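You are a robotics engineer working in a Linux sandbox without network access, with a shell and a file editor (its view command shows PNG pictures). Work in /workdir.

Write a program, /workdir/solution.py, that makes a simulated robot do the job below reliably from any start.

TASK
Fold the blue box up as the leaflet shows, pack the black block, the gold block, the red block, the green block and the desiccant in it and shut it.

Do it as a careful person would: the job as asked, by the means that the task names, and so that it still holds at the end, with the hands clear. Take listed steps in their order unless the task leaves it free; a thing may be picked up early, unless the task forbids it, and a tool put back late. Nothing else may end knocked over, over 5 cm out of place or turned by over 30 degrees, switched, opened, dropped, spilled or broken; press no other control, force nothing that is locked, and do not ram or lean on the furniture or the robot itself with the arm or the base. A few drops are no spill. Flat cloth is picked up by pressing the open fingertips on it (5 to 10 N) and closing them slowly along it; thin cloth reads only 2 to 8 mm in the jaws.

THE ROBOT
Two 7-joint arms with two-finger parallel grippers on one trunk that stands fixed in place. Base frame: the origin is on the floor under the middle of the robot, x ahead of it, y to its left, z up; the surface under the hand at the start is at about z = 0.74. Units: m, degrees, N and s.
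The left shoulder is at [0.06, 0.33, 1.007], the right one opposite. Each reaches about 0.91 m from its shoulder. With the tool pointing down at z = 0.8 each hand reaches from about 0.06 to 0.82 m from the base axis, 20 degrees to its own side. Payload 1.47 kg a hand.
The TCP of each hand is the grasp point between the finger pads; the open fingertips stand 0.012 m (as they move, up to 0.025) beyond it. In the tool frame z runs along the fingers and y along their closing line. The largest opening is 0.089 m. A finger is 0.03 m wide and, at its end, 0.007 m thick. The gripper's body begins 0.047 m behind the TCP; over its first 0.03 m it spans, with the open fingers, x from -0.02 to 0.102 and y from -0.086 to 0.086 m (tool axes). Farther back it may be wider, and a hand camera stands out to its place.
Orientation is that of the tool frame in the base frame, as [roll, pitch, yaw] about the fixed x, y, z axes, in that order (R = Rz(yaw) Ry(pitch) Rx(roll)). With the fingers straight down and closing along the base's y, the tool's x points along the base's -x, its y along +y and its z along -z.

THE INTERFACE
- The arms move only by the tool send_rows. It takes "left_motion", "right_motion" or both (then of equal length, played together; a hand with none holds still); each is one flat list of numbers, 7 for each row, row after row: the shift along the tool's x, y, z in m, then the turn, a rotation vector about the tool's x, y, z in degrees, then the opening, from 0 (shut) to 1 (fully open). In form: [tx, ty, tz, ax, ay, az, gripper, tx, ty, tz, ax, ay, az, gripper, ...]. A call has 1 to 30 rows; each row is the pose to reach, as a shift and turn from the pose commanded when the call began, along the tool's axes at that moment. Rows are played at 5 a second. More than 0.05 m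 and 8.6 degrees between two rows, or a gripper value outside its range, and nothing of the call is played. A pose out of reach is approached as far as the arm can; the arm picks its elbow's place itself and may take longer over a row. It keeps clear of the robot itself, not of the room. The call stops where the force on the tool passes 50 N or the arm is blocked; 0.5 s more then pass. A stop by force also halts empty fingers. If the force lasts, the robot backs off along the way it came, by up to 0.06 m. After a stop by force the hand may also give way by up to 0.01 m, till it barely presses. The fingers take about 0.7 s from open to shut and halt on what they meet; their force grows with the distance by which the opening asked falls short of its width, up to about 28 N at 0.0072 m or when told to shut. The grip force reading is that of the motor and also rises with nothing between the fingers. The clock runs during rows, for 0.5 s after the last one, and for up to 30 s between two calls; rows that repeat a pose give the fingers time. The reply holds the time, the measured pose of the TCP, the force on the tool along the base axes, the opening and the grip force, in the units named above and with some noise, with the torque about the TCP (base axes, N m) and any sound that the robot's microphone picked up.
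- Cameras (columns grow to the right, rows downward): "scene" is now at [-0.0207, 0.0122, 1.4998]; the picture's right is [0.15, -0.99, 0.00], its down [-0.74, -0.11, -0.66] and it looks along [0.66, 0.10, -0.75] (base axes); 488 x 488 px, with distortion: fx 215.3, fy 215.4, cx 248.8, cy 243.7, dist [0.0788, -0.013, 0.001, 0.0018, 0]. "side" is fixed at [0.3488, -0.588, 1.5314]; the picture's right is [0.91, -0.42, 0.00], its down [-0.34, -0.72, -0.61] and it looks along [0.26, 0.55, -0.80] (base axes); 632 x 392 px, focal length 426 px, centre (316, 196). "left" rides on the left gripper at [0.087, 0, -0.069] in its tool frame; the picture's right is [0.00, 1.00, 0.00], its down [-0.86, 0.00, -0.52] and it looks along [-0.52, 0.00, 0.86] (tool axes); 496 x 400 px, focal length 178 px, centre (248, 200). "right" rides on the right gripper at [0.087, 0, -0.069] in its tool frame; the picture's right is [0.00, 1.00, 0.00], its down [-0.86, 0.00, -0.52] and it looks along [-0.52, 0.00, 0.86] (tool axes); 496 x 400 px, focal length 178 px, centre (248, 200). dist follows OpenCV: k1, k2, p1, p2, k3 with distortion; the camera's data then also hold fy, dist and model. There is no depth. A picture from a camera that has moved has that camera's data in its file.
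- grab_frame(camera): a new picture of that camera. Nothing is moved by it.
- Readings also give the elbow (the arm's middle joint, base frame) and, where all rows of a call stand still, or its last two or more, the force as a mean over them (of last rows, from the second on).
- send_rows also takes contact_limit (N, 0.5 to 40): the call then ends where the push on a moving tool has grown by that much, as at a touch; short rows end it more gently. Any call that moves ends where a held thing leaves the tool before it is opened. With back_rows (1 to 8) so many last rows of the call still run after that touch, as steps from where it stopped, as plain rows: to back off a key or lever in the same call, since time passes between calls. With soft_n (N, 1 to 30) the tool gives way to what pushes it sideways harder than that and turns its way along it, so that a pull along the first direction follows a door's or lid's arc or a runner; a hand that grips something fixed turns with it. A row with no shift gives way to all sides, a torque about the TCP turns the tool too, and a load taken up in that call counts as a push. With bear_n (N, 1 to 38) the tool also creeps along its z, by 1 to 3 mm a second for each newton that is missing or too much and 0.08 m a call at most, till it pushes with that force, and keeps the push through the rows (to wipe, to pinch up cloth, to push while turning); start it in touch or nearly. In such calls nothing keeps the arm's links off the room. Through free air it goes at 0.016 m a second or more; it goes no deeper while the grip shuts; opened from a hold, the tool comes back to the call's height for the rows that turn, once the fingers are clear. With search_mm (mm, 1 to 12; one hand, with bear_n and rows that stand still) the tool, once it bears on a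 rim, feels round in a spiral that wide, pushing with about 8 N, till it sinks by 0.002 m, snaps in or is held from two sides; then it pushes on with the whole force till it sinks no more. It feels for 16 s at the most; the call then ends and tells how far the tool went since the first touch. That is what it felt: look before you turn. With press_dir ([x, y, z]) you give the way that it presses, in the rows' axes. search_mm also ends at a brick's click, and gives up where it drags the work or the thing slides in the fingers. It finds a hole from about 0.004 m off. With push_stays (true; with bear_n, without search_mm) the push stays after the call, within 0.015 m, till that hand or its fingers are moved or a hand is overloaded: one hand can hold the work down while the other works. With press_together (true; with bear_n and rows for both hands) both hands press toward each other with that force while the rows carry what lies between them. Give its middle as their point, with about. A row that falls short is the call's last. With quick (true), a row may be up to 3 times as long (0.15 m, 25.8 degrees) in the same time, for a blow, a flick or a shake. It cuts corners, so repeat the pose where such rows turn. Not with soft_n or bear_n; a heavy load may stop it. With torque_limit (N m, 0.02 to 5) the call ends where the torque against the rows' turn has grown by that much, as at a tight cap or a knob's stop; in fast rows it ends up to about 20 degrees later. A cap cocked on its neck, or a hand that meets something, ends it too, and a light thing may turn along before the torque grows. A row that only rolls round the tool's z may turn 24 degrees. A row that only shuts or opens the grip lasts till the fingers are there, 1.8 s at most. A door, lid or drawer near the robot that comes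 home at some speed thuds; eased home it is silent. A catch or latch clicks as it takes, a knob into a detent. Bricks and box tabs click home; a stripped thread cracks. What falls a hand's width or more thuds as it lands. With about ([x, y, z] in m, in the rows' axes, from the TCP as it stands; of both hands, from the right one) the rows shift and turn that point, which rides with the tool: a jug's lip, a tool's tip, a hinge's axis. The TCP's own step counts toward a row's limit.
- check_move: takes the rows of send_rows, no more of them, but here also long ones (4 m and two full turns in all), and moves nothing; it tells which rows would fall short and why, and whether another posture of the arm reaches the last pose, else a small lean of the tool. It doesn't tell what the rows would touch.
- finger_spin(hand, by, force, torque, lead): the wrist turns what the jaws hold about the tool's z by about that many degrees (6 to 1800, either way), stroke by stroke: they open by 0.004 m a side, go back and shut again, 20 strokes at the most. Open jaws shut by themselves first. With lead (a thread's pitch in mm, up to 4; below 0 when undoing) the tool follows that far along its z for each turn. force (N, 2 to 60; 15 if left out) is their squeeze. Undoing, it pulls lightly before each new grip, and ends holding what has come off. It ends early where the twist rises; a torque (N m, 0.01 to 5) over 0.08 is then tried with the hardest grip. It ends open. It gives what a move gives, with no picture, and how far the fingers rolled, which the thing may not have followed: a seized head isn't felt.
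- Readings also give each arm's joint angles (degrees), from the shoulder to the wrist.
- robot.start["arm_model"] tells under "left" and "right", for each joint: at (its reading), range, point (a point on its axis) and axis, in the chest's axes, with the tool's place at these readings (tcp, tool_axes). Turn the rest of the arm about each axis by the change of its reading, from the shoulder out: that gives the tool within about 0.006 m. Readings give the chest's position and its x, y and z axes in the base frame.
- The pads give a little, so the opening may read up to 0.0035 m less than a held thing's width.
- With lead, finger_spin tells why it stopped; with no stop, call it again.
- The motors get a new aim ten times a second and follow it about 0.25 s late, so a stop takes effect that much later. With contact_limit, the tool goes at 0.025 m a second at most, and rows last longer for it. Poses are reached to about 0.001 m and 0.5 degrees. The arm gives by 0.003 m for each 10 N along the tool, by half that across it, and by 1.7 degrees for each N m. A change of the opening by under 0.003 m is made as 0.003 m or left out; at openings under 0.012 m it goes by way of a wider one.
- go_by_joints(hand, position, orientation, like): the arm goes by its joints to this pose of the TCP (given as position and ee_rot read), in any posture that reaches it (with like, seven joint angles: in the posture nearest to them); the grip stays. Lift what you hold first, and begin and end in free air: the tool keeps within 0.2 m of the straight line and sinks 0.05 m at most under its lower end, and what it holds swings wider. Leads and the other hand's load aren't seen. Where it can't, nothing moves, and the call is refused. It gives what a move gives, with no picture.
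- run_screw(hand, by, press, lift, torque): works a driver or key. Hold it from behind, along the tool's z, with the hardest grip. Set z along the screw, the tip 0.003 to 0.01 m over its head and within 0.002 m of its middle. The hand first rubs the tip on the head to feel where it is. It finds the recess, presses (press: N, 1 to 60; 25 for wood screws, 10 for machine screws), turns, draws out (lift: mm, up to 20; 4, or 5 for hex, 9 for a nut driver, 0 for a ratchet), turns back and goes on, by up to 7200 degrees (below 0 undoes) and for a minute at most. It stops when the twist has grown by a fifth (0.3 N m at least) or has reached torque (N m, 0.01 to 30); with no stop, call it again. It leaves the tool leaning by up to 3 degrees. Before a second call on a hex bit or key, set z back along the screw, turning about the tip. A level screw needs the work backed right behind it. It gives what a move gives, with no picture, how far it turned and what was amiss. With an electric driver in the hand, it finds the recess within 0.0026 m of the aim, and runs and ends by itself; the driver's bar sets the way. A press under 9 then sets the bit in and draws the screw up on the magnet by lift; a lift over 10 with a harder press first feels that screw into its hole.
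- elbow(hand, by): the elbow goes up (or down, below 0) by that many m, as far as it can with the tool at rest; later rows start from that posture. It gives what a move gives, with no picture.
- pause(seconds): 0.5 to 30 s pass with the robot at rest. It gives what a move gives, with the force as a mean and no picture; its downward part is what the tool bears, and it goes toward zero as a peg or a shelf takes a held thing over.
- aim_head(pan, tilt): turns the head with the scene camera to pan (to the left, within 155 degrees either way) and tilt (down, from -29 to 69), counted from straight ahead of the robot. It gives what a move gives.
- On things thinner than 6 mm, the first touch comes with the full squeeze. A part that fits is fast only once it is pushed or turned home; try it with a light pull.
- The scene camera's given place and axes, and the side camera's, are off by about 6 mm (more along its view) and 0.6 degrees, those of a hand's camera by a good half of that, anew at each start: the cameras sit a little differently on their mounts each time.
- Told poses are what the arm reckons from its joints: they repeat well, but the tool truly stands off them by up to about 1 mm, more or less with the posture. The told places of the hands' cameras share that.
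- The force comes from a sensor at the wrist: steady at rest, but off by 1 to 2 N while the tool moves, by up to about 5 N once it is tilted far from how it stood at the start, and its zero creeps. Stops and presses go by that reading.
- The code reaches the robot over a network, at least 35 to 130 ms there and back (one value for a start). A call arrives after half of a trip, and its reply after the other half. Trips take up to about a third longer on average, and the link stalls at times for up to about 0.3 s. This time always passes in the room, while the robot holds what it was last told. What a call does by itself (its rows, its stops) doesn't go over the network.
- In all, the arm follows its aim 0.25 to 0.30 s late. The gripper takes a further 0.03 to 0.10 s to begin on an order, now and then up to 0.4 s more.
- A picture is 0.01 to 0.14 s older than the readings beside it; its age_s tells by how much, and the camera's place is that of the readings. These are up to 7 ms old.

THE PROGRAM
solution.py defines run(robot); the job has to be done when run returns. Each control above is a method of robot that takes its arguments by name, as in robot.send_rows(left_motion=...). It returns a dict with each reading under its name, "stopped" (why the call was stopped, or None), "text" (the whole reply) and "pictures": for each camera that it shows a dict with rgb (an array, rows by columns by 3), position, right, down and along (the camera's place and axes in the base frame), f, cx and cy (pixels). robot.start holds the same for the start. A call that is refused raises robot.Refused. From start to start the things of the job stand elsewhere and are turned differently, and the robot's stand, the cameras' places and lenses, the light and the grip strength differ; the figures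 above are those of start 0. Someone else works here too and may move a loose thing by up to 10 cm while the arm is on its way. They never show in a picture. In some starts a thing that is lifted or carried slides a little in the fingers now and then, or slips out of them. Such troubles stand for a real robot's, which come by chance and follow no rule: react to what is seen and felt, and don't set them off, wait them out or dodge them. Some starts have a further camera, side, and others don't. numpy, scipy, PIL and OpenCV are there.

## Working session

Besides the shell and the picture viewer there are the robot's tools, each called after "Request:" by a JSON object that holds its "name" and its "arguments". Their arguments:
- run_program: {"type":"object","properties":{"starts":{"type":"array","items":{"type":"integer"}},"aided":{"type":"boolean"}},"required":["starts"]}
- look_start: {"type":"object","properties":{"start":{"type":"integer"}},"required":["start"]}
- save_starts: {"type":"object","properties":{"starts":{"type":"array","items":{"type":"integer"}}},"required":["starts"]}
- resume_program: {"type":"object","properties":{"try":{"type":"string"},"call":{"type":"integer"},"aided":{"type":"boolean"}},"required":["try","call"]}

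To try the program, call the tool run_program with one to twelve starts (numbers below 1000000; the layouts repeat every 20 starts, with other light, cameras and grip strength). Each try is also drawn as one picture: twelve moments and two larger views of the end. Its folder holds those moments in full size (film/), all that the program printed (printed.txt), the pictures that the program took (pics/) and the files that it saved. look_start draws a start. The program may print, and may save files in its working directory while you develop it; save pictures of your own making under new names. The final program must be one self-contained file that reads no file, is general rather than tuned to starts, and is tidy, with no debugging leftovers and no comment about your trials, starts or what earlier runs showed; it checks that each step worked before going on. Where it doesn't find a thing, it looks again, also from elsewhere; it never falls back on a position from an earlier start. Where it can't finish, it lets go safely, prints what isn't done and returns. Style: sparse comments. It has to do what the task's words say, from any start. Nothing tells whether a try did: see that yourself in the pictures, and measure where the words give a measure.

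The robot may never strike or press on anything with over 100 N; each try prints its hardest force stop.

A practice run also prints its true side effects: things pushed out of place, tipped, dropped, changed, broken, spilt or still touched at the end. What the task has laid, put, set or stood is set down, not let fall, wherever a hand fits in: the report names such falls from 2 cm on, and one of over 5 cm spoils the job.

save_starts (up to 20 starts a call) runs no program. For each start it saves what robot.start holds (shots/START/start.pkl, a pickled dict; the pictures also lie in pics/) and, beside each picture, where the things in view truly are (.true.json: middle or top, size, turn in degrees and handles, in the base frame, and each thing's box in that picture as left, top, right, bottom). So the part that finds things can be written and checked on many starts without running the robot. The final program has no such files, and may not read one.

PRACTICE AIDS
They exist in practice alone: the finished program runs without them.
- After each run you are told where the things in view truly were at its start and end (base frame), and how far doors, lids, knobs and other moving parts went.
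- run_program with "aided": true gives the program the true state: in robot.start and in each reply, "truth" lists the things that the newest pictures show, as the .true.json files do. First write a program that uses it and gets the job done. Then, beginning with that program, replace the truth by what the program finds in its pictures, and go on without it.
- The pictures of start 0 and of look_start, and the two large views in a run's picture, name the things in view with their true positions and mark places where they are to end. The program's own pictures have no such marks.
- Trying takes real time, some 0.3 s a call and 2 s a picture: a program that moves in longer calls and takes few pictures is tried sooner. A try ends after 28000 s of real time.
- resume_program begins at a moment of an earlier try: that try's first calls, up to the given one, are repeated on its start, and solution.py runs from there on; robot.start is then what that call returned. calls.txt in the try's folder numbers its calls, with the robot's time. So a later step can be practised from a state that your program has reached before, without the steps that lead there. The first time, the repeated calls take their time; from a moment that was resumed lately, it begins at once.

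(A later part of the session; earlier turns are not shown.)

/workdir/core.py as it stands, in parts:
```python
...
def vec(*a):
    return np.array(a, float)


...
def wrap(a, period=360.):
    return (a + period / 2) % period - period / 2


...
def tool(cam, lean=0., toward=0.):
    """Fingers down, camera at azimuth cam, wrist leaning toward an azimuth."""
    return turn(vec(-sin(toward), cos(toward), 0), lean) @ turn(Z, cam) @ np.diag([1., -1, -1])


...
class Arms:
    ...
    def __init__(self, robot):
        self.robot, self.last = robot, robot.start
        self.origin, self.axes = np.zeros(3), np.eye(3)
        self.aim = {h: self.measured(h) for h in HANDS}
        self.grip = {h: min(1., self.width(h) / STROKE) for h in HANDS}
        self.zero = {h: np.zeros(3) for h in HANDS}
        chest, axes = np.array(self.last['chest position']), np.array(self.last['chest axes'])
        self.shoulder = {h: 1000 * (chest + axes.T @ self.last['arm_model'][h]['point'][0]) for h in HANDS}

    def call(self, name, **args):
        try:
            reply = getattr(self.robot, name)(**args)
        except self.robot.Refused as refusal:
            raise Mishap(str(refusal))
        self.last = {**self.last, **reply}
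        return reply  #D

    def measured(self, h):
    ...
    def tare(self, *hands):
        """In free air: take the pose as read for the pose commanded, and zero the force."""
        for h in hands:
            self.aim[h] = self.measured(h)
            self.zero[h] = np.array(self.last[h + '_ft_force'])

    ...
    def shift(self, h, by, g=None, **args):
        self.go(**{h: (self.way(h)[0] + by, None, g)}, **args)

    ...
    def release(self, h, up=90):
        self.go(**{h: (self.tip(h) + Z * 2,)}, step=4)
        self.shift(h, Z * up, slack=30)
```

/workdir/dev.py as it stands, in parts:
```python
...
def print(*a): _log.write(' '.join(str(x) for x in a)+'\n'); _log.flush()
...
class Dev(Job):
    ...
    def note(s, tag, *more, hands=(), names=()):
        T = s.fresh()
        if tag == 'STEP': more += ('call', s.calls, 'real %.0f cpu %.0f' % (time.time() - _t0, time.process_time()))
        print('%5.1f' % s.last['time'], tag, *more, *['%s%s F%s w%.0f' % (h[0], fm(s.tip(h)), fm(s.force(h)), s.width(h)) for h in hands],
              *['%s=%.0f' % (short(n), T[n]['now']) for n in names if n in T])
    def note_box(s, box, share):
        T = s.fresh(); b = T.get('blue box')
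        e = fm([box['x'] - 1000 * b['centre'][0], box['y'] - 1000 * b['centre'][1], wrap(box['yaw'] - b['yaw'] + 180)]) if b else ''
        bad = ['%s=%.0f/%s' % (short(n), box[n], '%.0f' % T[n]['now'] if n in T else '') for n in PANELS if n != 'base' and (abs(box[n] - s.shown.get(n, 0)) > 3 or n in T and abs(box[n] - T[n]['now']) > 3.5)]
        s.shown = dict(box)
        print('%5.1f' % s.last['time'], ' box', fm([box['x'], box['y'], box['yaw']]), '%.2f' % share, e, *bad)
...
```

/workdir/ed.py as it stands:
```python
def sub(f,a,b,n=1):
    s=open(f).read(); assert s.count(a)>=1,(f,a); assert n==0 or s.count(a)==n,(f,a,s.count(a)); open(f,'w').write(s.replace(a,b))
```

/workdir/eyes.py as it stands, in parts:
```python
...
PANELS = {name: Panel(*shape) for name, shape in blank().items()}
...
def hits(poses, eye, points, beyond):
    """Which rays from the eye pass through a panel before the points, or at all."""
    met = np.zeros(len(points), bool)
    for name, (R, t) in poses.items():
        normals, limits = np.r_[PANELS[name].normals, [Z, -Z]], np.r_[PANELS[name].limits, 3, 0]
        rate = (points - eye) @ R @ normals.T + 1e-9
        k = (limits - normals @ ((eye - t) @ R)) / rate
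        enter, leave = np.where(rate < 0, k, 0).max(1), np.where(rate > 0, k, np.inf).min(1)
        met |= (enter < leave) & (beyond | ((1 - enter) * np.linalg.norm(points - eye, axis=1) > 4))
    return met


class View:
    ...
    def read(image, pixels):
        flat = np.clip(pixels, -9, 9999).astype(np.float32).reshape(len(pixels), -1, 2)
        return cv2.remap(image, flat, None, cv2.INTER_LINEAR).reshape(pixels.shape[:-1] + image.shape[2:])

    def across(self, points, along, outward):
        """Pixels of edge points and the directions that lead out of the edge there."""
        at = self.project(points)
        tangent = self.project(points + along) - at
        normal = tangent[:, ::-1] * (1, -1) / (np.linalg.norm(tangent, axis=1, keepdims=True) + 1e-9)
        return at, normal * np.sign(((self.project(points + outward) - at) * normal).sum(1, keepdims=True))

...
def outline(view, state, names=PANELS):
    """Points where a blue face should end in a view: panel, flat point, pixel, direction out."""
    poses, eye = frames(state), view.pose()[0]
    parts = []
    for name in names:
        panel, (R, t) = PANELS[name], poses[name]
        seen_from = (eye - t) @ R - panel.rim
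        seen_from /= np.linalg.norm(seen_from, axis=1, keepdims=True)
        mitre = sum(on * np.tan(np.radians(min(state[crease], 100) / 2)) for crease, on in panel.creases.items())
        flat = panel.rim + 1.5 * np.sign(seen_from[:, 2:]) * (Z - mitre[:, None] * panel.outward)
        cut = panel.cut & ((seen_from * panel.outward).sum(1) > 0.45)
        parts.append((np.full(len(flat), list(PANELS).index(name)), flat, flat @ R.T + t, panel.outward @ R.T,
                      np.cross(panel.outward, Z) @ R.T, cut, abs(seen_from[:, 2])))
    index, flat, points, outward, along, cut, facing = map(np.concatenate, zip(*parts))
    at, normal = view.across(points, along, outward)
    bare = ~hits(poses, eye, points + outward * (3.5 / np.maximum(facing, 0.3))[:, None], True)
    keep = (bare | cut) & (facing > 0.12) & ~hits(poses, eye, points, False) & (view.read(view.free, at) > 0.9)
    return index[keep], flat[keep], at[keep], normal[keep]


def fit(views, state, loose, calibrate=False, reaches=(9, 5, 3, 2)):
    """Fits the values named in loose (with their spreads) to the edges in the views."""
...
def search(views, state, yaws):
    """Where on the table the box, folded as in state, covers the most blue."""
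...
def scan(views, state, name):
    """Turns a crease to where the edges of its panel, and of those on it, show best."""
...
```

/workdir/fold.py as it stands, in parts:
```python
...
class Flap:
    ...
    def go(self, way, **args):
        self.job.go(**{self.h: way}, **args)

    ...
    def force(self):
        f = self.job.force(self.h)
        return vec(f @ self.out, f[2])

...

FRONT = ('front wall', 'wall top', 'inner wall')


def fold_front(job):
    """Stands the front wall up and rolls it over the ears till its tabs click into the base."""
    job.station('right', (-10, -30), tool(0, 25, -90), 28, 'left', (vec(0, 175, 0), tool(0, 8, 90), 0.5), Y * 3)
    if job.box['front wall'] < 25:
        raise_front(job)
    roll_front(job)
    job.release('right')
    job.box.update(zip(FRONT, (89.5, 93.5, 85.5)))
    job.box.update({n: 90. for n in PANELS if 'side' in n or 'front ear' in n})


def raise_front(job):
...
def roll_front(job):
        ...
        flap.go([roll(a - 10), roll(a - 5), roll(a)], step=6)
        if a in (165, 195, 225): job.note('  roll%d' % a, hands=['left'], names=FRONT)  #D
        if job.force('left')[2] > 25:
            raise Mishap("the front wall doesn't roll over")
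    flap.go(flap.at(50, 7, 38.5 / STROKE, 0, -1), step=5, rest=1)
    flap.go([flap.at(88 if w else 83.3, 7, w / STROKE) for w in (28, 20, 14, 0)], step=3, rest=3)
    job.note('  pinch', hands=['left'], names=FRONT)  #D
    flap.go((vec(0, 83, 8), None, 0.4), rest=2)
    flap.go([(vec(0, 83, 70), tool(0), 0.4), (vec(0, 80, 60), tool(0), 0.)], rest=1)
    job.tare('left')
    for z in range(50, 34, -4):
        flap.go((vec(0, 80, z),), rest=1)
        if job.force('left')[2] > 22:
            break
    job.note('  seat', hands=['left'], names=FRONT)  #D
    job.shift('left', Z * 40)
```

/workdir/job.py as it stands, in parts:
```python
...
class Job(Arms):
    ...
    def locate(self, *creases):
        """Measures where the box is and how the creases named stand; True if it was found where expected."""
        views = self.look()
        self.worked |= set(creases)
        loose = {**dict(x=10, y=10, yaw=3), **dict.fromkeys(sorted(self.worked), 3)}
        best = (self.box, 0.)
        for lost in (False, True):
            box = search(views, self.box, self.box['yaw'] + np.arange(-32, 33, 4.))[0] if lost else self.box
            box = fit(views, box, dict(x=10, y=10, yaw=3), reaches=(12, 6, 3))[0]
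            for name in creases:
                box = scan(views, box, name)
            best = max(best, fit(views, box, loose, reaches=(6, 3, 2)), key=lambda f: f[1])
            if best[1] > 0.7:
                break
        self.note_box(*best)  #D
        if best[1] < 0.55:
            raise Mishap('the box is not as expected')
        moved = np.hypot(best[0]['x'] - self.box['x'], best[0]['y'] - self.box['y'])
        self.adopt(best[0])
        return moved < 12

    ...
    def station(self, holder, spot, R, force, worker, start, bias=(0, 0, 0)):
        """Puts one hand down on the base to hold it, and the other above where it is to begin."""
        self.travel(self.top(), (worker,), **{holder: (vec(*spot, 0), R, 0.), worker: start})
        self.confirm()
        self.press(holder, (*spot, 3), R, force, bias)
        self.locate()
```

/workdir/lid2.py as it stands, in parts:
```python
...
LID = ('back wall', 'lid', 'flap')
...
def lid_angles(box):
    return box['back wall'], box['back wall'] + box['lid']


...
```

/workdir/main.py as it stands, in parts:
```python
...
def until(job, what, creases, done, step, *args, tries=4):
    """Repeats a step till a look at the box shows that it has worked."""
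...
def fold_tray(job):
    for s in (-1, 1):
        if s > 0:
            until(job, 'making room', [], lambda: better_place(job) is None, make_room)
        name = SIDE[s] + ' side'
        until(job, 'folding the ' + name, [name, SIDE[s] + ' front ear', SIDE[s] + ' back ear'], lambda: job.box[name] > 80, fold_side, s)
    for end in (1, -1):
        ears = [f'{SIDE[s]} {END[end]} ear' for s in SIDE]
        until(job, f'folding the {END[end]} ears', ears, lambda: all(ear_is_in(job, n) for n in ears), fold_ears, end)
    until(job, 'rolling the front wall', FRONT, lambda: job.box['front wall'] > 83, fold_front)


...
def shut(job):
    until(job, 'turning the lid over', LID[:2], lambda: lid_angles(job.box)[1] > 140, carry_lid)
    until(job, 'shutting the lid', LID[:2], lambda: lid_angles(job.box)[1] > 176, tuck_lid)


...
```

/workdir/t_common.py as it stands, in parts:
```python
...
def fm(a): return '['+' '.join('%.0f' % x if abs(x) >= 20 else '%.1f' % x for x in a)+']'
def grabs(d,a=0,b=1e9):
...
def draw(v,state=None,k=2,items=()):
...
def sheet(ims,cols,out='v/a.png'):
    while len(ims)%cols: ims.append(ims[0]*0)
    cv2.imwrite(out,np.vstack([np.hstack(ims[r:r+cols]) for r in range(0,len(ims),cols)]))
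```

```bash
cd /workdir && cat > t9.py <<'E'
from t_common import *
LATCHED = {'front wall': 89.5, 'wall top': 92., 'inner wall': 87., **{n: 90. for n in PANELS if 'side' in n or 'front ear' in n}}
for d in sys.argv[1:]:
    vs=grabs(d)[6:]; out=[]
    i=0
    while i<len(vs)-1:
        if vs[i].t!=vs[i+1].t: i+=1; continue
        pair=vs[i:i+2]; i+=2
        box=dict(pair[1].before); T={**pair[0].fresh,**pair[1].fresh}
        if 'blue box' not in T or box['lid']<50: continue
        box.update(LATCHED)
        loose={**dict(x=10,y=10,yaw=3),**{n:3 for n in PANELS if box[n]!=0 and n not in LATCHED}}
        b0=fit(pair,box,dict(x=10,y=10,yaw=3),reaches=(12,6,3))[0]
        review=bool(abs(box['back wall']-91)<1e-6 or box['lid']==90)
        for names in [(),('lid','far wing','near wing')][:1+review]:
          b=b0
          for n in names: b=scan(pair,b,n)
          sc=fm([b[n] for n in names])
          b,share=fit(pair,b,loose,reaches=(6,3,2)); t=T['blue box']
          bad=['%s=%.0f/%.0f'%(''.join(w[0] for w in n.split()),b[n],T[n]['now']) for n in PANELS if n in T and abs(b[n]-T[n]['now'])>2.5]
          print(d,'%.0f %.2f %s %s a=%.1f %s'%(pair[0].t,share,fm([b['x']-1000*t['centre'][0],b['y']-1000*t['centre'][1],wrap(b['yaw']-t['yaw']+180)]),sc,b['back wall']+b['lid'],' '.join(bad)))
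E
python3 t9.py 058_start1 058_start2 058_start5 058_start9 058_start11 058_start13
```

```text
058_start1 876 0.55 [-0.1 0.8 0.3] [] a=152.4 
058_start1 876 0.56 [-0.1 0.8 0.3] [60 87 87] a=152.4 
058_start1 892 0.66 [0.6 -1.1 0.4] [] a=152.8 
058_start1 921 0.74 [0.3 1.2 0.5] [] a=181.0 
058_start1 921 0.58 [0.0 1.1 0.4] [88 87 123] a=178.5 l=87/90
058_start2 1143 0.51 [0.4 1.4 0.3] [] a=153.4 
058_start2 1143 0.53 [0.3 1.3 0.3] [61 84 87] a=153.4 fw=84/88
058_start2 1155 0.69 [2.7 -1.2 0.8] [] a=152.8 
058_start2 1184 0.75 [0.9 0.5 0.5] [] a=181.3 bw=93/91 l=88/91
058_start2 1184 0.59 [0.9 0.5 0.5] [88 87 123] a=178.7 bw=93/91 l=86/91
058_start5 820 0.60 [-0.5 -0.6 0.4] [] a=152.7 f=92/89
058_start5 820 0.63 [-0.7 -0.6 0.4] [61 84 84] a=152.7 f=92/89 nw=84/87
058_start5 836 0.70 [1.2 -4.5 0.5] [] a=152.1 l=56/61 f=92/89
058_start5 864 0.70 [0.3 0.1 0.5] [] a=181.1 
058_start5 864 0.55 [0.1 0.0 0.6] [88 87 123] a=178.3 l=87/91
058_start9 766 0.50 [-0.8 2.1 -0.4] [] a=151.6 f=92/87
058_start9 766 0.50 [-0.8 2.1 -0.5] [61 84 84] a=151.6 f=92/87 fw=84/88
058_start9 780 0.54 [-0.5 2.1 -0.2] [] a=151.6 
058_start9 780 0.59 [-0.8 2.1 -0.2] [60 87 51] a=151.4 nw=51/88
058_start9 789 0.68 [0.3 -1.4 -0.3] [] a=152.1 
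058_start9 816 0.76 [-0.4 1.9 -0.4] [] a=181.1 
058_start9 816 0.61 [-0.7 2.0 -0.4] [89 87 123] a=178.0 l=87/91
058_start11 839 0.59 [-0.7 0.4 0.3] [] a=150.9 f=90/87
058_start11 839 0.59 [-2.5 0.5 1.0] [59 84 78] a=149.7 f=90/87 nw=78/87
058_start11 855 0.76 [0.3 -1.7 0.1] [] a=150.0 
058_start11 862 0.61 [0.6 0.0 0.1] [] a=150.3 f=91/87
058_start11 874 0.75 [0.4 -1.6 0.1] [] a=150.1 f=90/87
058_start11 901 0.74 [-0.0 0.0 0.3] [] a=180.7 
058_start11 901 0.55 [0.3 0.0 0.4] [88 87 123] a=178.4 l=86/90
058_start13 965 0.58 [-0.1 1.8 -0.5] [] a=152.2 f=93/89
058_start13 965 0.58 [0.1 1.7 -0.5] [60 87 84] a=152.2 f=93/89
058_start13 976 0.63 [0.2 1.8 0.1] [] a=152.3 l=64/61 fw=91/88
058_start13 976 0.63 [-0.1 1.8 0.1] [61 87 75] a=152.3 l=64/61 nw=75/87
058_start13 988 0.72 [0.5 -2.1 -0.2] [] a=152.3 l=58/61
058_start13 1016 0.75 [0.4 1.8 -0.4] [] a=181.0 
058_start13 1016 0.57 [0.3 1.9 -0.4] [88 87 123] a=178.1 l=87/91
```

View /workdir/v/a.png

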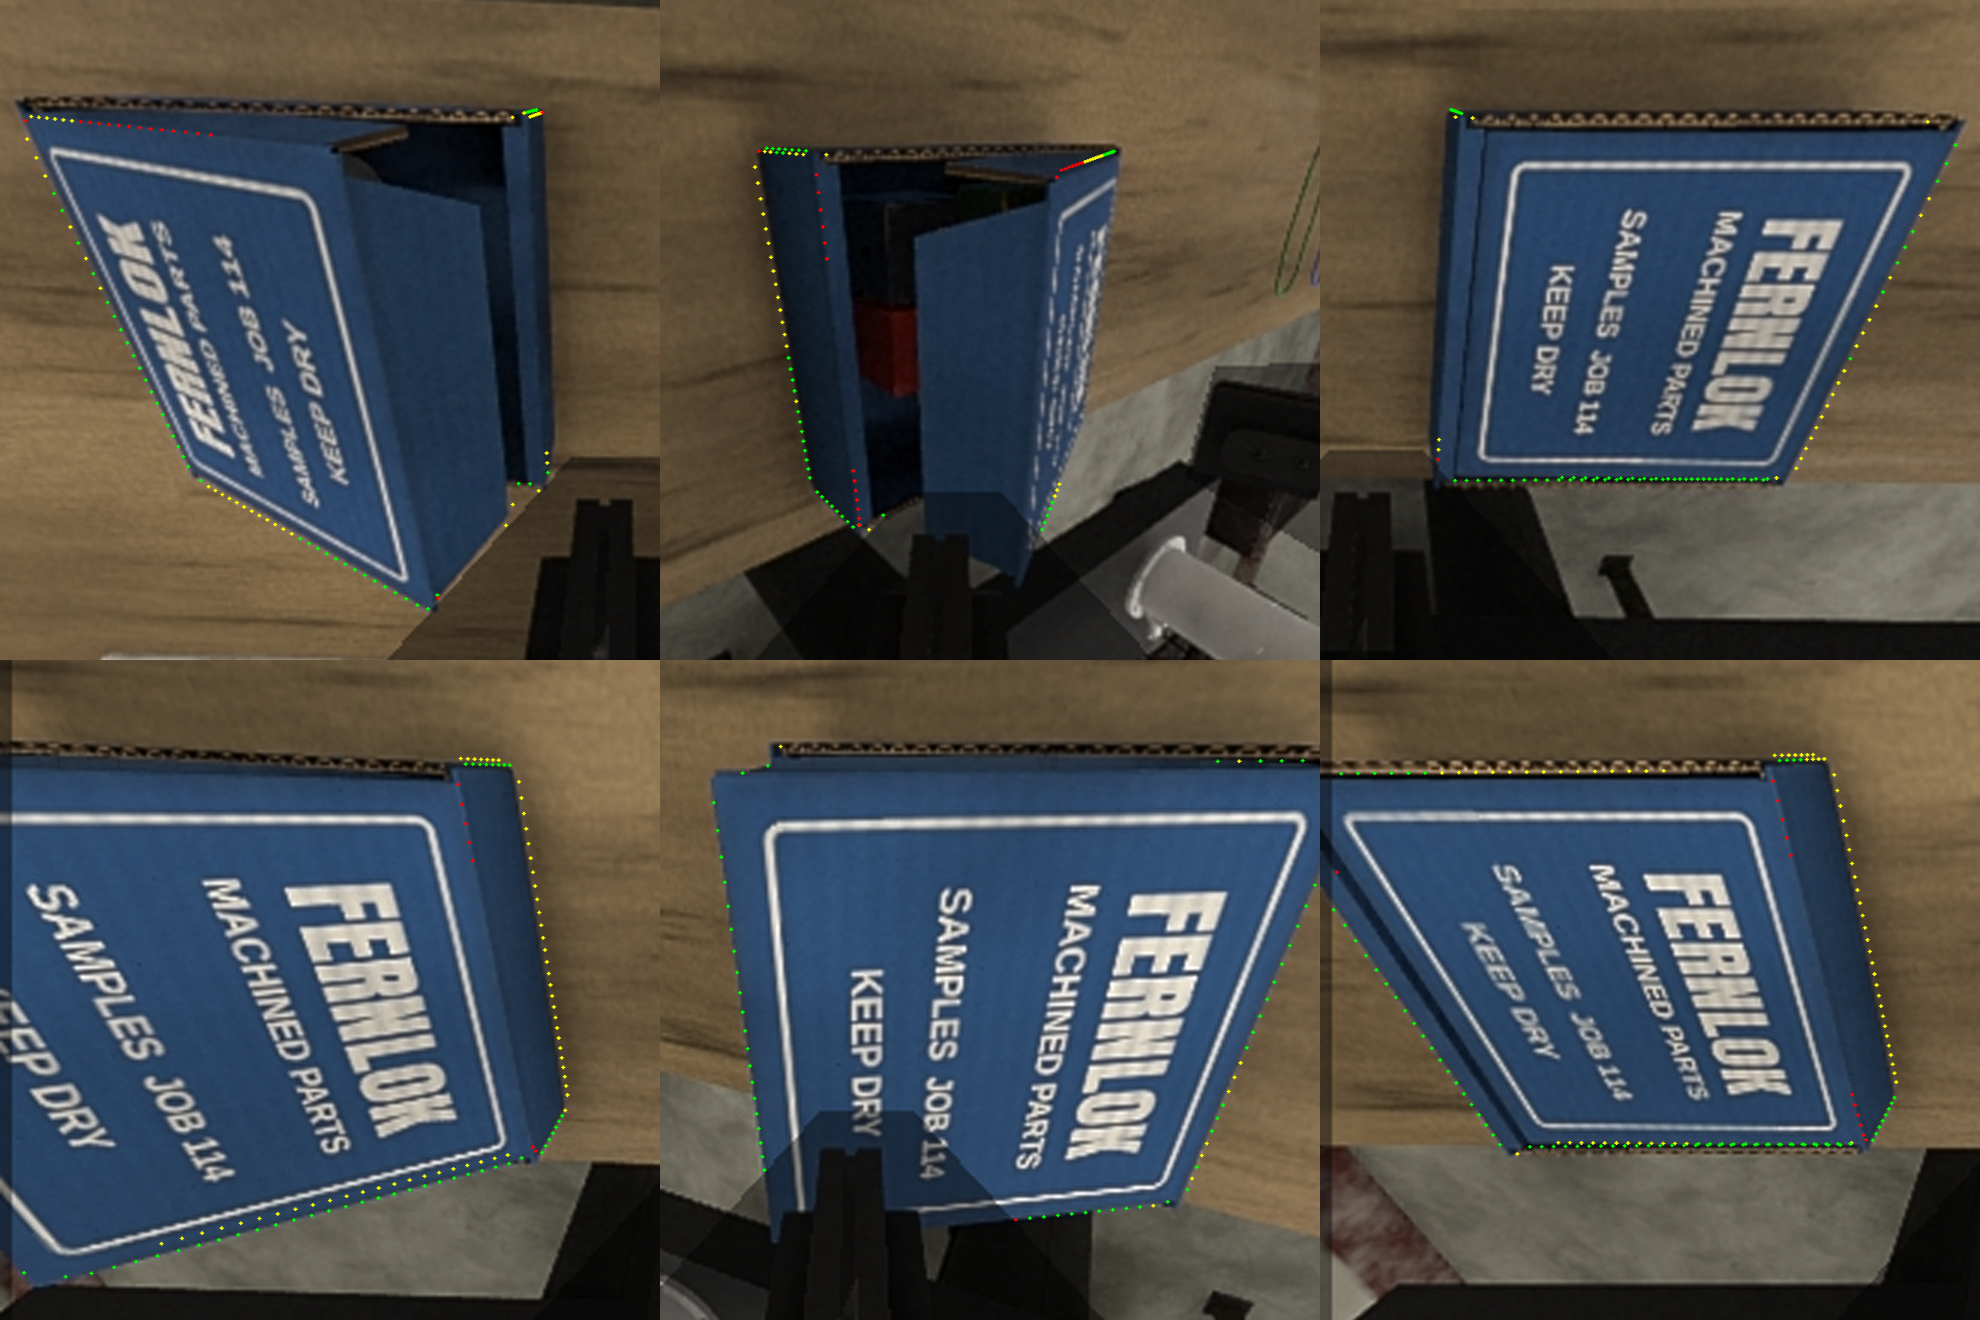

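```bash
cd /workdir && python3 - <<'E'
from ed import sub
sub('eyes.py',"""                      np.cross(panel.outward, Z) @ R.T, cut, abs(seen_from[:, 2])))
    index, flat, points, outward, along, cut, facing = map(np.concatenate, zip(*parts))
    at, normal = view.across(points, along, outward)
    bare = ~hits(poses, eye, points + outward * (3.5 / np.maximum(facing, 0.3))[:, None], True)
    keep = (bare | cut) & (facing > 0.12) & ~hits(poses, eye, points, False) & (view.read(view.free, at) > 0.9)
""","""                      np.cross(panel.outward, Z) @ R.T, cut, (abs(seen_from[:, 2]) > 0.12) & (mitre * np.sign(seen_from[:, 2]) < 0.25)))
    index, flat, points, outward, along, cut, facing = map(np.concatenate, zip(*parts))
    at, normal = view.across(points, along, outward)
    beside = np.cross(points - eye, along)
    beside *= (2.5 * np.sign((beside * outward).sum(1)) / np.linalg.norm(beside, axis=1))[:, None]
    bare = ~hits(poses, eye, points + beside, True)
    keep = (bare | cut) & facing & ~hits(poses, eye, points, False) & (view.read(view.free, at) > 0.9)
""")
E
python3 t9.py 058_start1 058_start2 058_start5 058_start9 058_start11 058_start13; python3 t9b.py
```

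```text
058_start1 876 0.74 [-0.5 0.7 0.2] [] a=152.4 
058_start1 876 0.71 [-0.7 0.7 0.1] [61 111 84] a=152.4 fw=112/88 nw=84/88
058_start1 892 0.82 [0.3 -1.1 0.4] [] a=152.8 
058_start1 921 0.74 [0.5 1.1 0.3] [] a=181.3 
058_start1 921 0.65 [0.1 1.1 0.4] [88 87 45] a=178.5 l=87/90
058_start2 1143 0.69 [1.2 1.3 0.5] [] a=153.3 
058_start2 1143 0.71 [1.3 1.3 0.5] [62 84 111] a=153.4 fw=84/88 nw=111/87
058_start2 1155 0.73 [1.3 -1.2 0.6] [] a=152.9 
058_start2 1184 0.72 [1.4 0.5 0.3] [] a=181.5 bw=93/91 l=88/91
058_start2 1184 0.66 [0.9 0.4 0.5] [88 87 45] a=178.6 l=86/91
058_start5 820 0.76 [-0.8 -0.6 0.3] [] a=152.7 f=93/89
058_start5 820 0.75 [-1.1 -0.6 0.4] [61 111 84] a=152.8 f=93/89 fw=112/88 nw=84/87
058_start5 836 0.78 [0.9 -4.5 0.5] [] a=152.2 l=56/61 f=92/89
058_start5 864 0.72 [0.6 0.1 0.4] [] a=181.8 
058_start5 864 0.65 [0.3 0.1 0.5] [88 87 45] a=178.3 l=87/91
058_start9 766 0.62 [-0.4 2.1 -0.3] [] a=151.6 f=93/87
058_start9 766 0.56 [-0.2 2.2 -0.3] [63 18.0 87] a=151.5 f=92/87 fw=18/88
058_start9 780 0.68 [-0.3 1.9 -0.1] [] a=151.6 fw=90/88
058_start9 780 0.64 [-0.9 1.9 -0.2] [60 87 51] a=151.4 nw=51/88
058_start9 789 0.84 [-0.1 -1.5 -0.4] [] a=152.0 
058_start9 816 0.82 [-0.2 1.9 -0.5] [] a=181.6 
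058_start9 816 0.72 [-0.3 1.9 -0.4] [88 87 45] a=177.9 l=87/91
058_start11 839 0.85 [-0.2 0.4 0.4] [] a=150.9 f=91/87
058_start11 839 0.82 [0.0 0.4 0.4] [59 87 108] a=150.9 f=91/87 nw=109/87
058_start11 855 0.86 [0.3 -1.7 0.1] [] a=149.8 
058_start11 862 0.73 [0.3 0.1 0.5] [] a=151.0 f=89/87
058_start11 874 0.81 [0.3 -1.6 0.1] [] a=149.8 f=90/87
058_start11 901 0.72 [0.0 -0.0 0.3] [] a=181.2 
058_start11 901 0.65 [0.2 -0.0 0.3] [88 87 45] a=178.4 l=86/90
058_start13 965 0.78 [0.3 1.7 -0.5] [] a=152.3 f=93/89
058_start13 965 0.79 [0.4 1.7 -0.5] [60 87 87] a=152.2 f=93/89
058_start13 976 0.83 [0.0 1.2 -0.1] [] a=152.5 l=63/61 fw=90/88
058_start13 976 0.78 [-0.5 1.2 -0.2] [60 87 51] a=152.4 l=63/61 nw=51/87
058_start13 988 0.79 [0.3 -2.1 -0.2] [] a=152.2 l=58/61
058_start13 1016 0.73 [0.5 1.7 -0.6] [] a=181.7 
058_start13 1016 0.67 [-0.0 1.8 -0.4] [88 87 45] a=178.1 l=87/91
```

View /workdir/v/a.png

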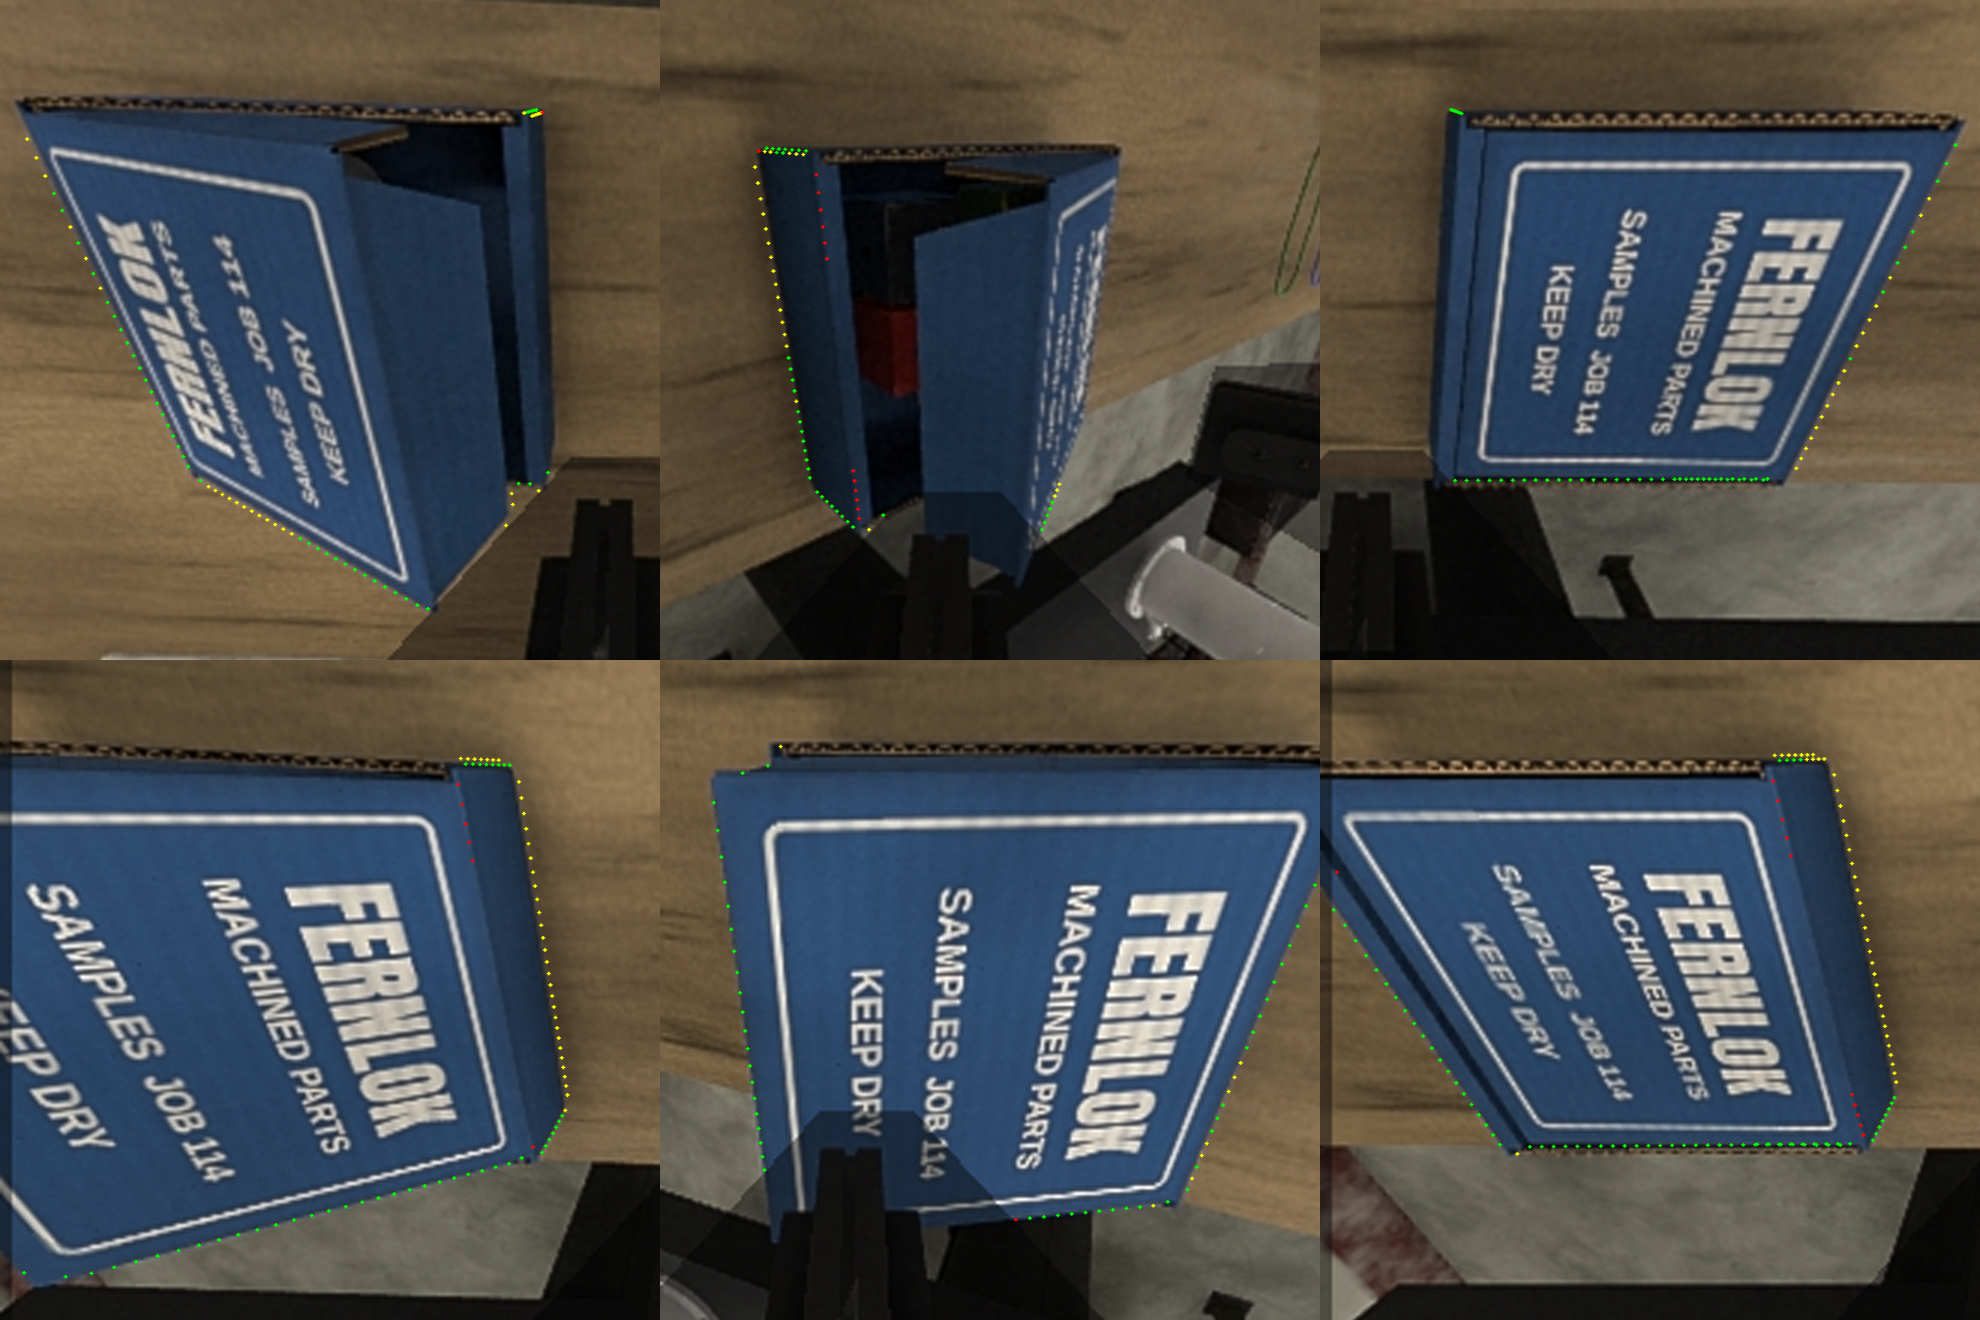

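```bash
cd /workdir && python3 - <<'E'
from ed import sub
sub('eyes.py',"np.linalg.norm(points - eye, axis=1) > 4))","np.linalg.norm(points - eye, axis=1) > 2))")
sub('job.py',"""        best = (self.box, 0.)
        for lost in (False, True):
            box = search(views, self.box, self.box['yaw'] + np.arange(-32, 33, 4.))[0] if lost else self.box
            box = fit(views, box, dict(x=10, y=10, yaw=3), reaches=(12, 6, 3))[0]
            for name in creases:
                box = scan(views, box, name)
            best = max(best, fit(views, box, loose, reaches=(6, 3, 2)), key=lambda f: f[1])
            if best[1] > 0.7:
                break
        self.note_box(*best)  #D
        if best[1] < 0.55:
""","""        fits = []
        for lost in (False, True):
            box = search(views, self.box, self.box['yaw'] + np.arange(-32, 33, 4.))[0] if lost else self.box
            box = fit(views, box, dict(x=10, y=10, yaw=3), reaches=(12, 6, 3))[0]
            if creases:
                expected, share = fit(views, box, loose, reaches=(6, 3, 2))
                fits.append((expected, share - 0.05))
            for name in creases:
                box = scan(views, box, name)
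            fits.append(fit(views, box, loose, reaches=(6, 3, 2)))
            best = max(fits, key=lambda f: f[1])
            if best[1] > 0.7:
                break
        self.note_box(*best)  #D
        if best[1] < 0.5:
""")
sub('core.py',"""        self.robot, self.last = robot, robot.start
""","""        self.robot, self.last, self.clicks = robot, robot.start, 0
""")
sub('core.py',"""        self.last = {**self.last, **reply}
""","""        self.last = {**self.last, **reply}
        self.clicks += sum(line.count('click') for line in re.findall('heard:.*', reply['text']))
""")
sub('fold.py',"""FRONT = ('front wall', 'wall top', 'inner wall')
""","""FRONT = ('front wall', 'wall top', 'inner wall')
LATCHED = {**dict(zip(FRONT, (89.5, 92., 87.))), **{n: 90. for n in PANELS if 'side' in n or 'front ear' in n}}
""")
sub('fold.py',"""    job.station('right', (-10, -30), tool(0, 25, -90), 28, 'left', (vec(0, 175, 0), tool(0, 8, 90), 0.5), Y * 3)
    if job.box['front wall'] < 25:
        raise_front(job)
    roll_front(job)
    job.release('right')
    job.box.update(zip(FRONT, (89.5, 93.5, 85.5)))
    job.box.update({n: 90. for n in PANELS if 'side' in n or 'front ear' in n})
""","""    if 'front wall' in job.worked:
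        job.locate(*FRONT)
    job.station('right', (-10, -30), tool(0, 25, -90), 28, 'left', (vec(0, 175, 0), tool(0, 8, 90), 0.5), Y * 3)
    if job.box['front wall'] < 25:
        raise_front(job)
    roll_front(job)
    for u in (0, -45, 45):
        job.go(left=(vec(u, 80, 62), tool(0), 0.), rest=1)
        job.tare('left')
        for z in range(50, 34, -4):
            job.go(left=(vec(u, 80, z),), rest=1)
            if job.force('left')[2] > 22:
                break
        job.note('  seat', hands=['left'], names=FRONT)  #D
        job.go(left=(vec(u, 80, 70),))
        if job.clicks > 1:
            break
    job.release('right')
    job.box.update(LATCHED if job.clicks else zip(FRONT, (50., 50., 10.)))
""")
sub('fold.py',"""    flap.go([(vec(0, 83, 70), tool(0), 0.4), (vec(0, 80, 60), tool(0), 0.)], rest=1)
    job.tare('left')
    for z in range(50, 34, -4):
        flap.go((vec(0, 80, z),), rest=1)
        if job.force('left')[2] > 22:
            break
    job.note('  seat', hands=['left'], names=FRONT)  #D
    job.shift('left', Z * 40)
""","""    flap.go((vec(0, 83, 70), tool(0), 0.4))
""")
sub('main.py',"""    until(job, 'rolling the front wall', FRONT, lambda: job.box['front wall'] > 83, fold_front)
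""","""    until(job, 'rolling the front wall', FRONT[:1], lambda: job.box['front wall'] > 83, fold_front)
    job.box.update(LATCHED)
    job.worked -= set(LATCHED)
""")
sub('main.py',"until(job, 'shutting the lid', LID[:2], lambda: lid_angles(job.box)[1] > 176, tuck_lid)","until(job, 'shutting the lid', ['lid'], lambda: lid_angles(job.box)[1] > 176.5, tuck_lid)")
E
cat > t5.py <<'E'
from t_common import *
LATCHED = {'front wall': 89.5, 'wall top': 92., 'inner wall': 87., **{n: 90. for n in PANELS if 'side' in n or 'front ear' in n}}
for d in sys.argv[1:]:
    vs=grabs(d)[6:]; out=[]
    i=0
    while i<len(vs)-1:
        if vs[i].t!=vs[i+1].t: i+=1; continue
        pair=vs[i:i+2]; i+=2
        box=dict(pair[1].after); T={**pair[0].fresh,**pair[1].fresh}
        if 'blue box' not in T: continue
        l=box['front wall']>80
        if l: box.update(LATCHED)
        loose={**dict(x=10,y=10,yaw=3),**{n:3 for n in PANELS if box[n]!=0 and not(l and n in LATCHED)}}
        b=fit(pair,box,dict(x=10,y=10,yaw=3),reaches=(12,6,3))[0]
        b,share=fit(pair,b,loose,reaches=(6,3,2)); t=T['blue box']
        e=[b['x']-1000*t['centre'][0],b['y']-1000*t['centre'][1],wrap(b['yaw']-t['yaw']+180)]
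        bad=['%s=%.0f/%.0f'%(''.join(w[0] for w in n.split()),b[n],T[n]['now']) for n in PANELS if n in T and abs(b[n]-T[n]['now'])>4.5]
        out.append('%.2f'%share+(' (%.0f %s %s)'%(pair[0].t,fm(e),' '.join(bad)) if bad or max(map(abs,e))>2.4 else ''))
    print(d,' '.join(out))
E
python3 t5.py 058_start1 058_start2 058_start5 058_start9 058_start11 058_start13
```

```text
058_start1 0.84 0.85 0.90 0.86 0.87 0.93 0.86 0.81 0.81 0.85 0.86 0.90 0.83 0.84 0.77 0.78 0.84 0.82 0.85 0.75 (443 [-0.2 -1.3 -0.5] f=5/-1) 0.71 0.53 0.79 0.83 0.79 0.74 0.84 0.69 0.74 0.71 0.73 0.73 0.76 0.75 0.72 0.69 (809 [0.7 0.1 0.3] nw=45/40) 0.73 (832 [-0.6 -0.5 0.4] fw=44/55) 0.70 (853 [0.8 -1.1 0.3] fw=43/55) 0.72 0.89 0.79
058_start2 0.77 0.78 0.90 0.88 0.84 0.71 0.85 0.86 0.74 0.88 0.81 0.93 0.82 0.84 0.77 0.78 0.79 0.75 0.85 0.80 0.74 (442 [-0.2 -0.8 0.5] f=5/-1) 0.73 0.71 0.79 (489 [-1.0 0.4 0.6] f=4/-1) 0.81 0.77 0.77 0.81 0.82 0.76 0.78 0.77 0.75 0.78 0.75 0.73 0.83 0.74 0.72 0.81 0.74 0.72 0.72 0.78 0.73 0.72 0.73 0.76 0.76 0.77 0.77 0.76 0.77 0.75 0.73 0.76 0.75 0.80 0.72 0.78 0.73 0.76 0.76 0.72 0.80 0.78
058_start5 0.72 0.64 0.86 0.89 0.90 0.90 0.91 0.90 0.80 0.75 0.86 0.82 0.86 0.86 0.81 0.68 0.83 0.76 0.86 0.85 0.81 (450 [-1.1 -1.6 0.2] f=4/-1) 0.81 (462 [-1.2 -3.6 -0.1] ) 0.71 0.82 0.82 (509 [-1.1 -3.5 0.2] ) 0.79 0.86 0.82 (553 [-1.4 -3.6 0.3] ) 0.85 0.83 0.83 0.77 0.82 0.80 0.83 0.81 0.78 (820 [-0.9 -0.7 0.3] f=94/89) 0.85 (836 [0.8 -4.6 0.5] l=56/61) 0.76
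058_start9 0.82 0.75 0.86 0.78 0.86 0.90 0.86 0.85 0.81 0.75 0.82 0.79 0.88 (234 [-0.1 0.6 0.0] ffe=83/78) 0.85 0.81 0.70 0.83 0.77 0.84 0.84 0.89 (430 [-0.7 -0.3 -0.2] f=5/-1) 0.76 0.55 (446 [0.9 2.4 -0.4] ) 0.78 0.87 0.84 0.89 0.85 0.83 0.86 0.80 0.84 0.85 0.86 0.82 0.75 0.61 (766 [-0.4 2.1 -0.3] f=93/87) 0.66 0.92 0.85
058_start11 0.70 0.64 (45 [2.9 1.3 -1.1] ) 0.86 0.84 0.84 0.67 0.81 0.89 0.68 0.69 0.84 0.83 0.78 0.81 0.76 (277 [0.1 -0.4 -0.7] fbe=98/94) 0.69 0.79 0.84 0.81 0.85 0.75 0.80 0.71 0.76 0.84 0.74 0.80 0.88 0.71 0.70 0.74 0.76 0.74 0.73 0.75 0.77 0.69 0.81 (839 [-0.2 0.4 0.3] f=91/87) 0.95 0.74 0.90 0.79
058_start13 0.63 0.75 0.85 (84 [-0.6 -0.1 -0.1] nfe=-18/0) 0.63 (88 [-0.1 -0.1 -0.1] nfe=-7/0) 0.77 (98 [-0.2 1.0 -0.1] nfe=-10/0) 0.86 0.73 0.86 0.87 0.86 (189 [1.3 0.8 -0.2] nfe=-19/-13) 0.89 0.82 0.78 0.83 0.79 (301 [-0.1 0.3 -0.4] ffe=85/78) 0.87 (308 [-0.3 0.6 -0.2] ffe=84/78 nfe=86/80) 0.81 0.85 0.78 0.81 0.82 0.82 0.85 0.81 (504 [0.2 -0.7 -0.2] f=4/-1) 0.70 0.59 (526 [-2.6 1.7 0.6] ) 0.81 0.71 (566 [-1.5 -2.5 -0.4] ) 0.76 (576 [-2.4 0.4 0.1] ) 0.86 0.80 (616 [0.1 -2.0 -0.7] f=-5/-1 nw=44/40) 0.73 0.78 0.81 0.77 0.80 0.79 0.77 0.82 0.81 0.82 (887 [-0.4 -0.7 -0.3] fbe=98/93) 0.70 0.78 0.76 0.70 0.78 0.83 0.86 0.75
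```

```bash
cd /workdir && cat > t9b.py <<'E'
from t_common import *
LATCHED = {'front wall': 89.5, 'wall top': 92., 'inner wall': 87., **{n: 90. for n in PANELS if 'side' in n or 'front ear' in n}}
ims=[]
for a in sys.argv[1:]:
    d,t0=a.split(':'); t0=float(t0)
    pair=grabs(d,t0-1,t0+1); T={**pair[0].T,**pair[1].T}
    box=dict(pair[1].after); l=box['front wall']>80
    if l: box.update(LATCHED)
    loose={**dict(x=10,y=10,yaw=3),**{n:3 for n in PANELS if box[n]!=0 and not(l and n in LATCHED)}}
    b,share=fit(pair,fit(pair,box,dict(x=10,y=10,yaw=3),reaches=(12,6,3))[0],loose,reaches=(6,3,2)); print(share)
    ims+=[draw(v,b,2) for v in pair]
sheet(ims,2)
E
python3 t9b.py 058_start9:446 058_start11:683.0 2>&1 | tail -3; grep " box " runs/058_start11/log.txt | sed -n 29,32p | cut -c1-60
```

```text
    pair=grabs(d,t0-1,t0+1); T={**pair[0].T,**pair[1].T}
                                              ~~~~^^^
IndexError: list index out of range
536.2  box [418 -71 -2.0] 0.87 [0.5 -0.7 -0.0] WT=107/92 IW=
561.6  box [417 -69 -1.8] 0.75 [0.5 0.6 0.2] WT=107/92 IW=81
593.7  box [417 -70 -1.7] 0.75 [0.6 0.4 0.3] WT=108/92 IW=81
633.9  box [417 -70 -1.7] 0.78 [0.5 0.3 0.3] WT=108/92 IW=80
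```

```bash
cd /workdir && python3 t9b.py 058_start9:446 058_start11:633.9
```

```text
0.5466666666666666
0.7581699346405228
```

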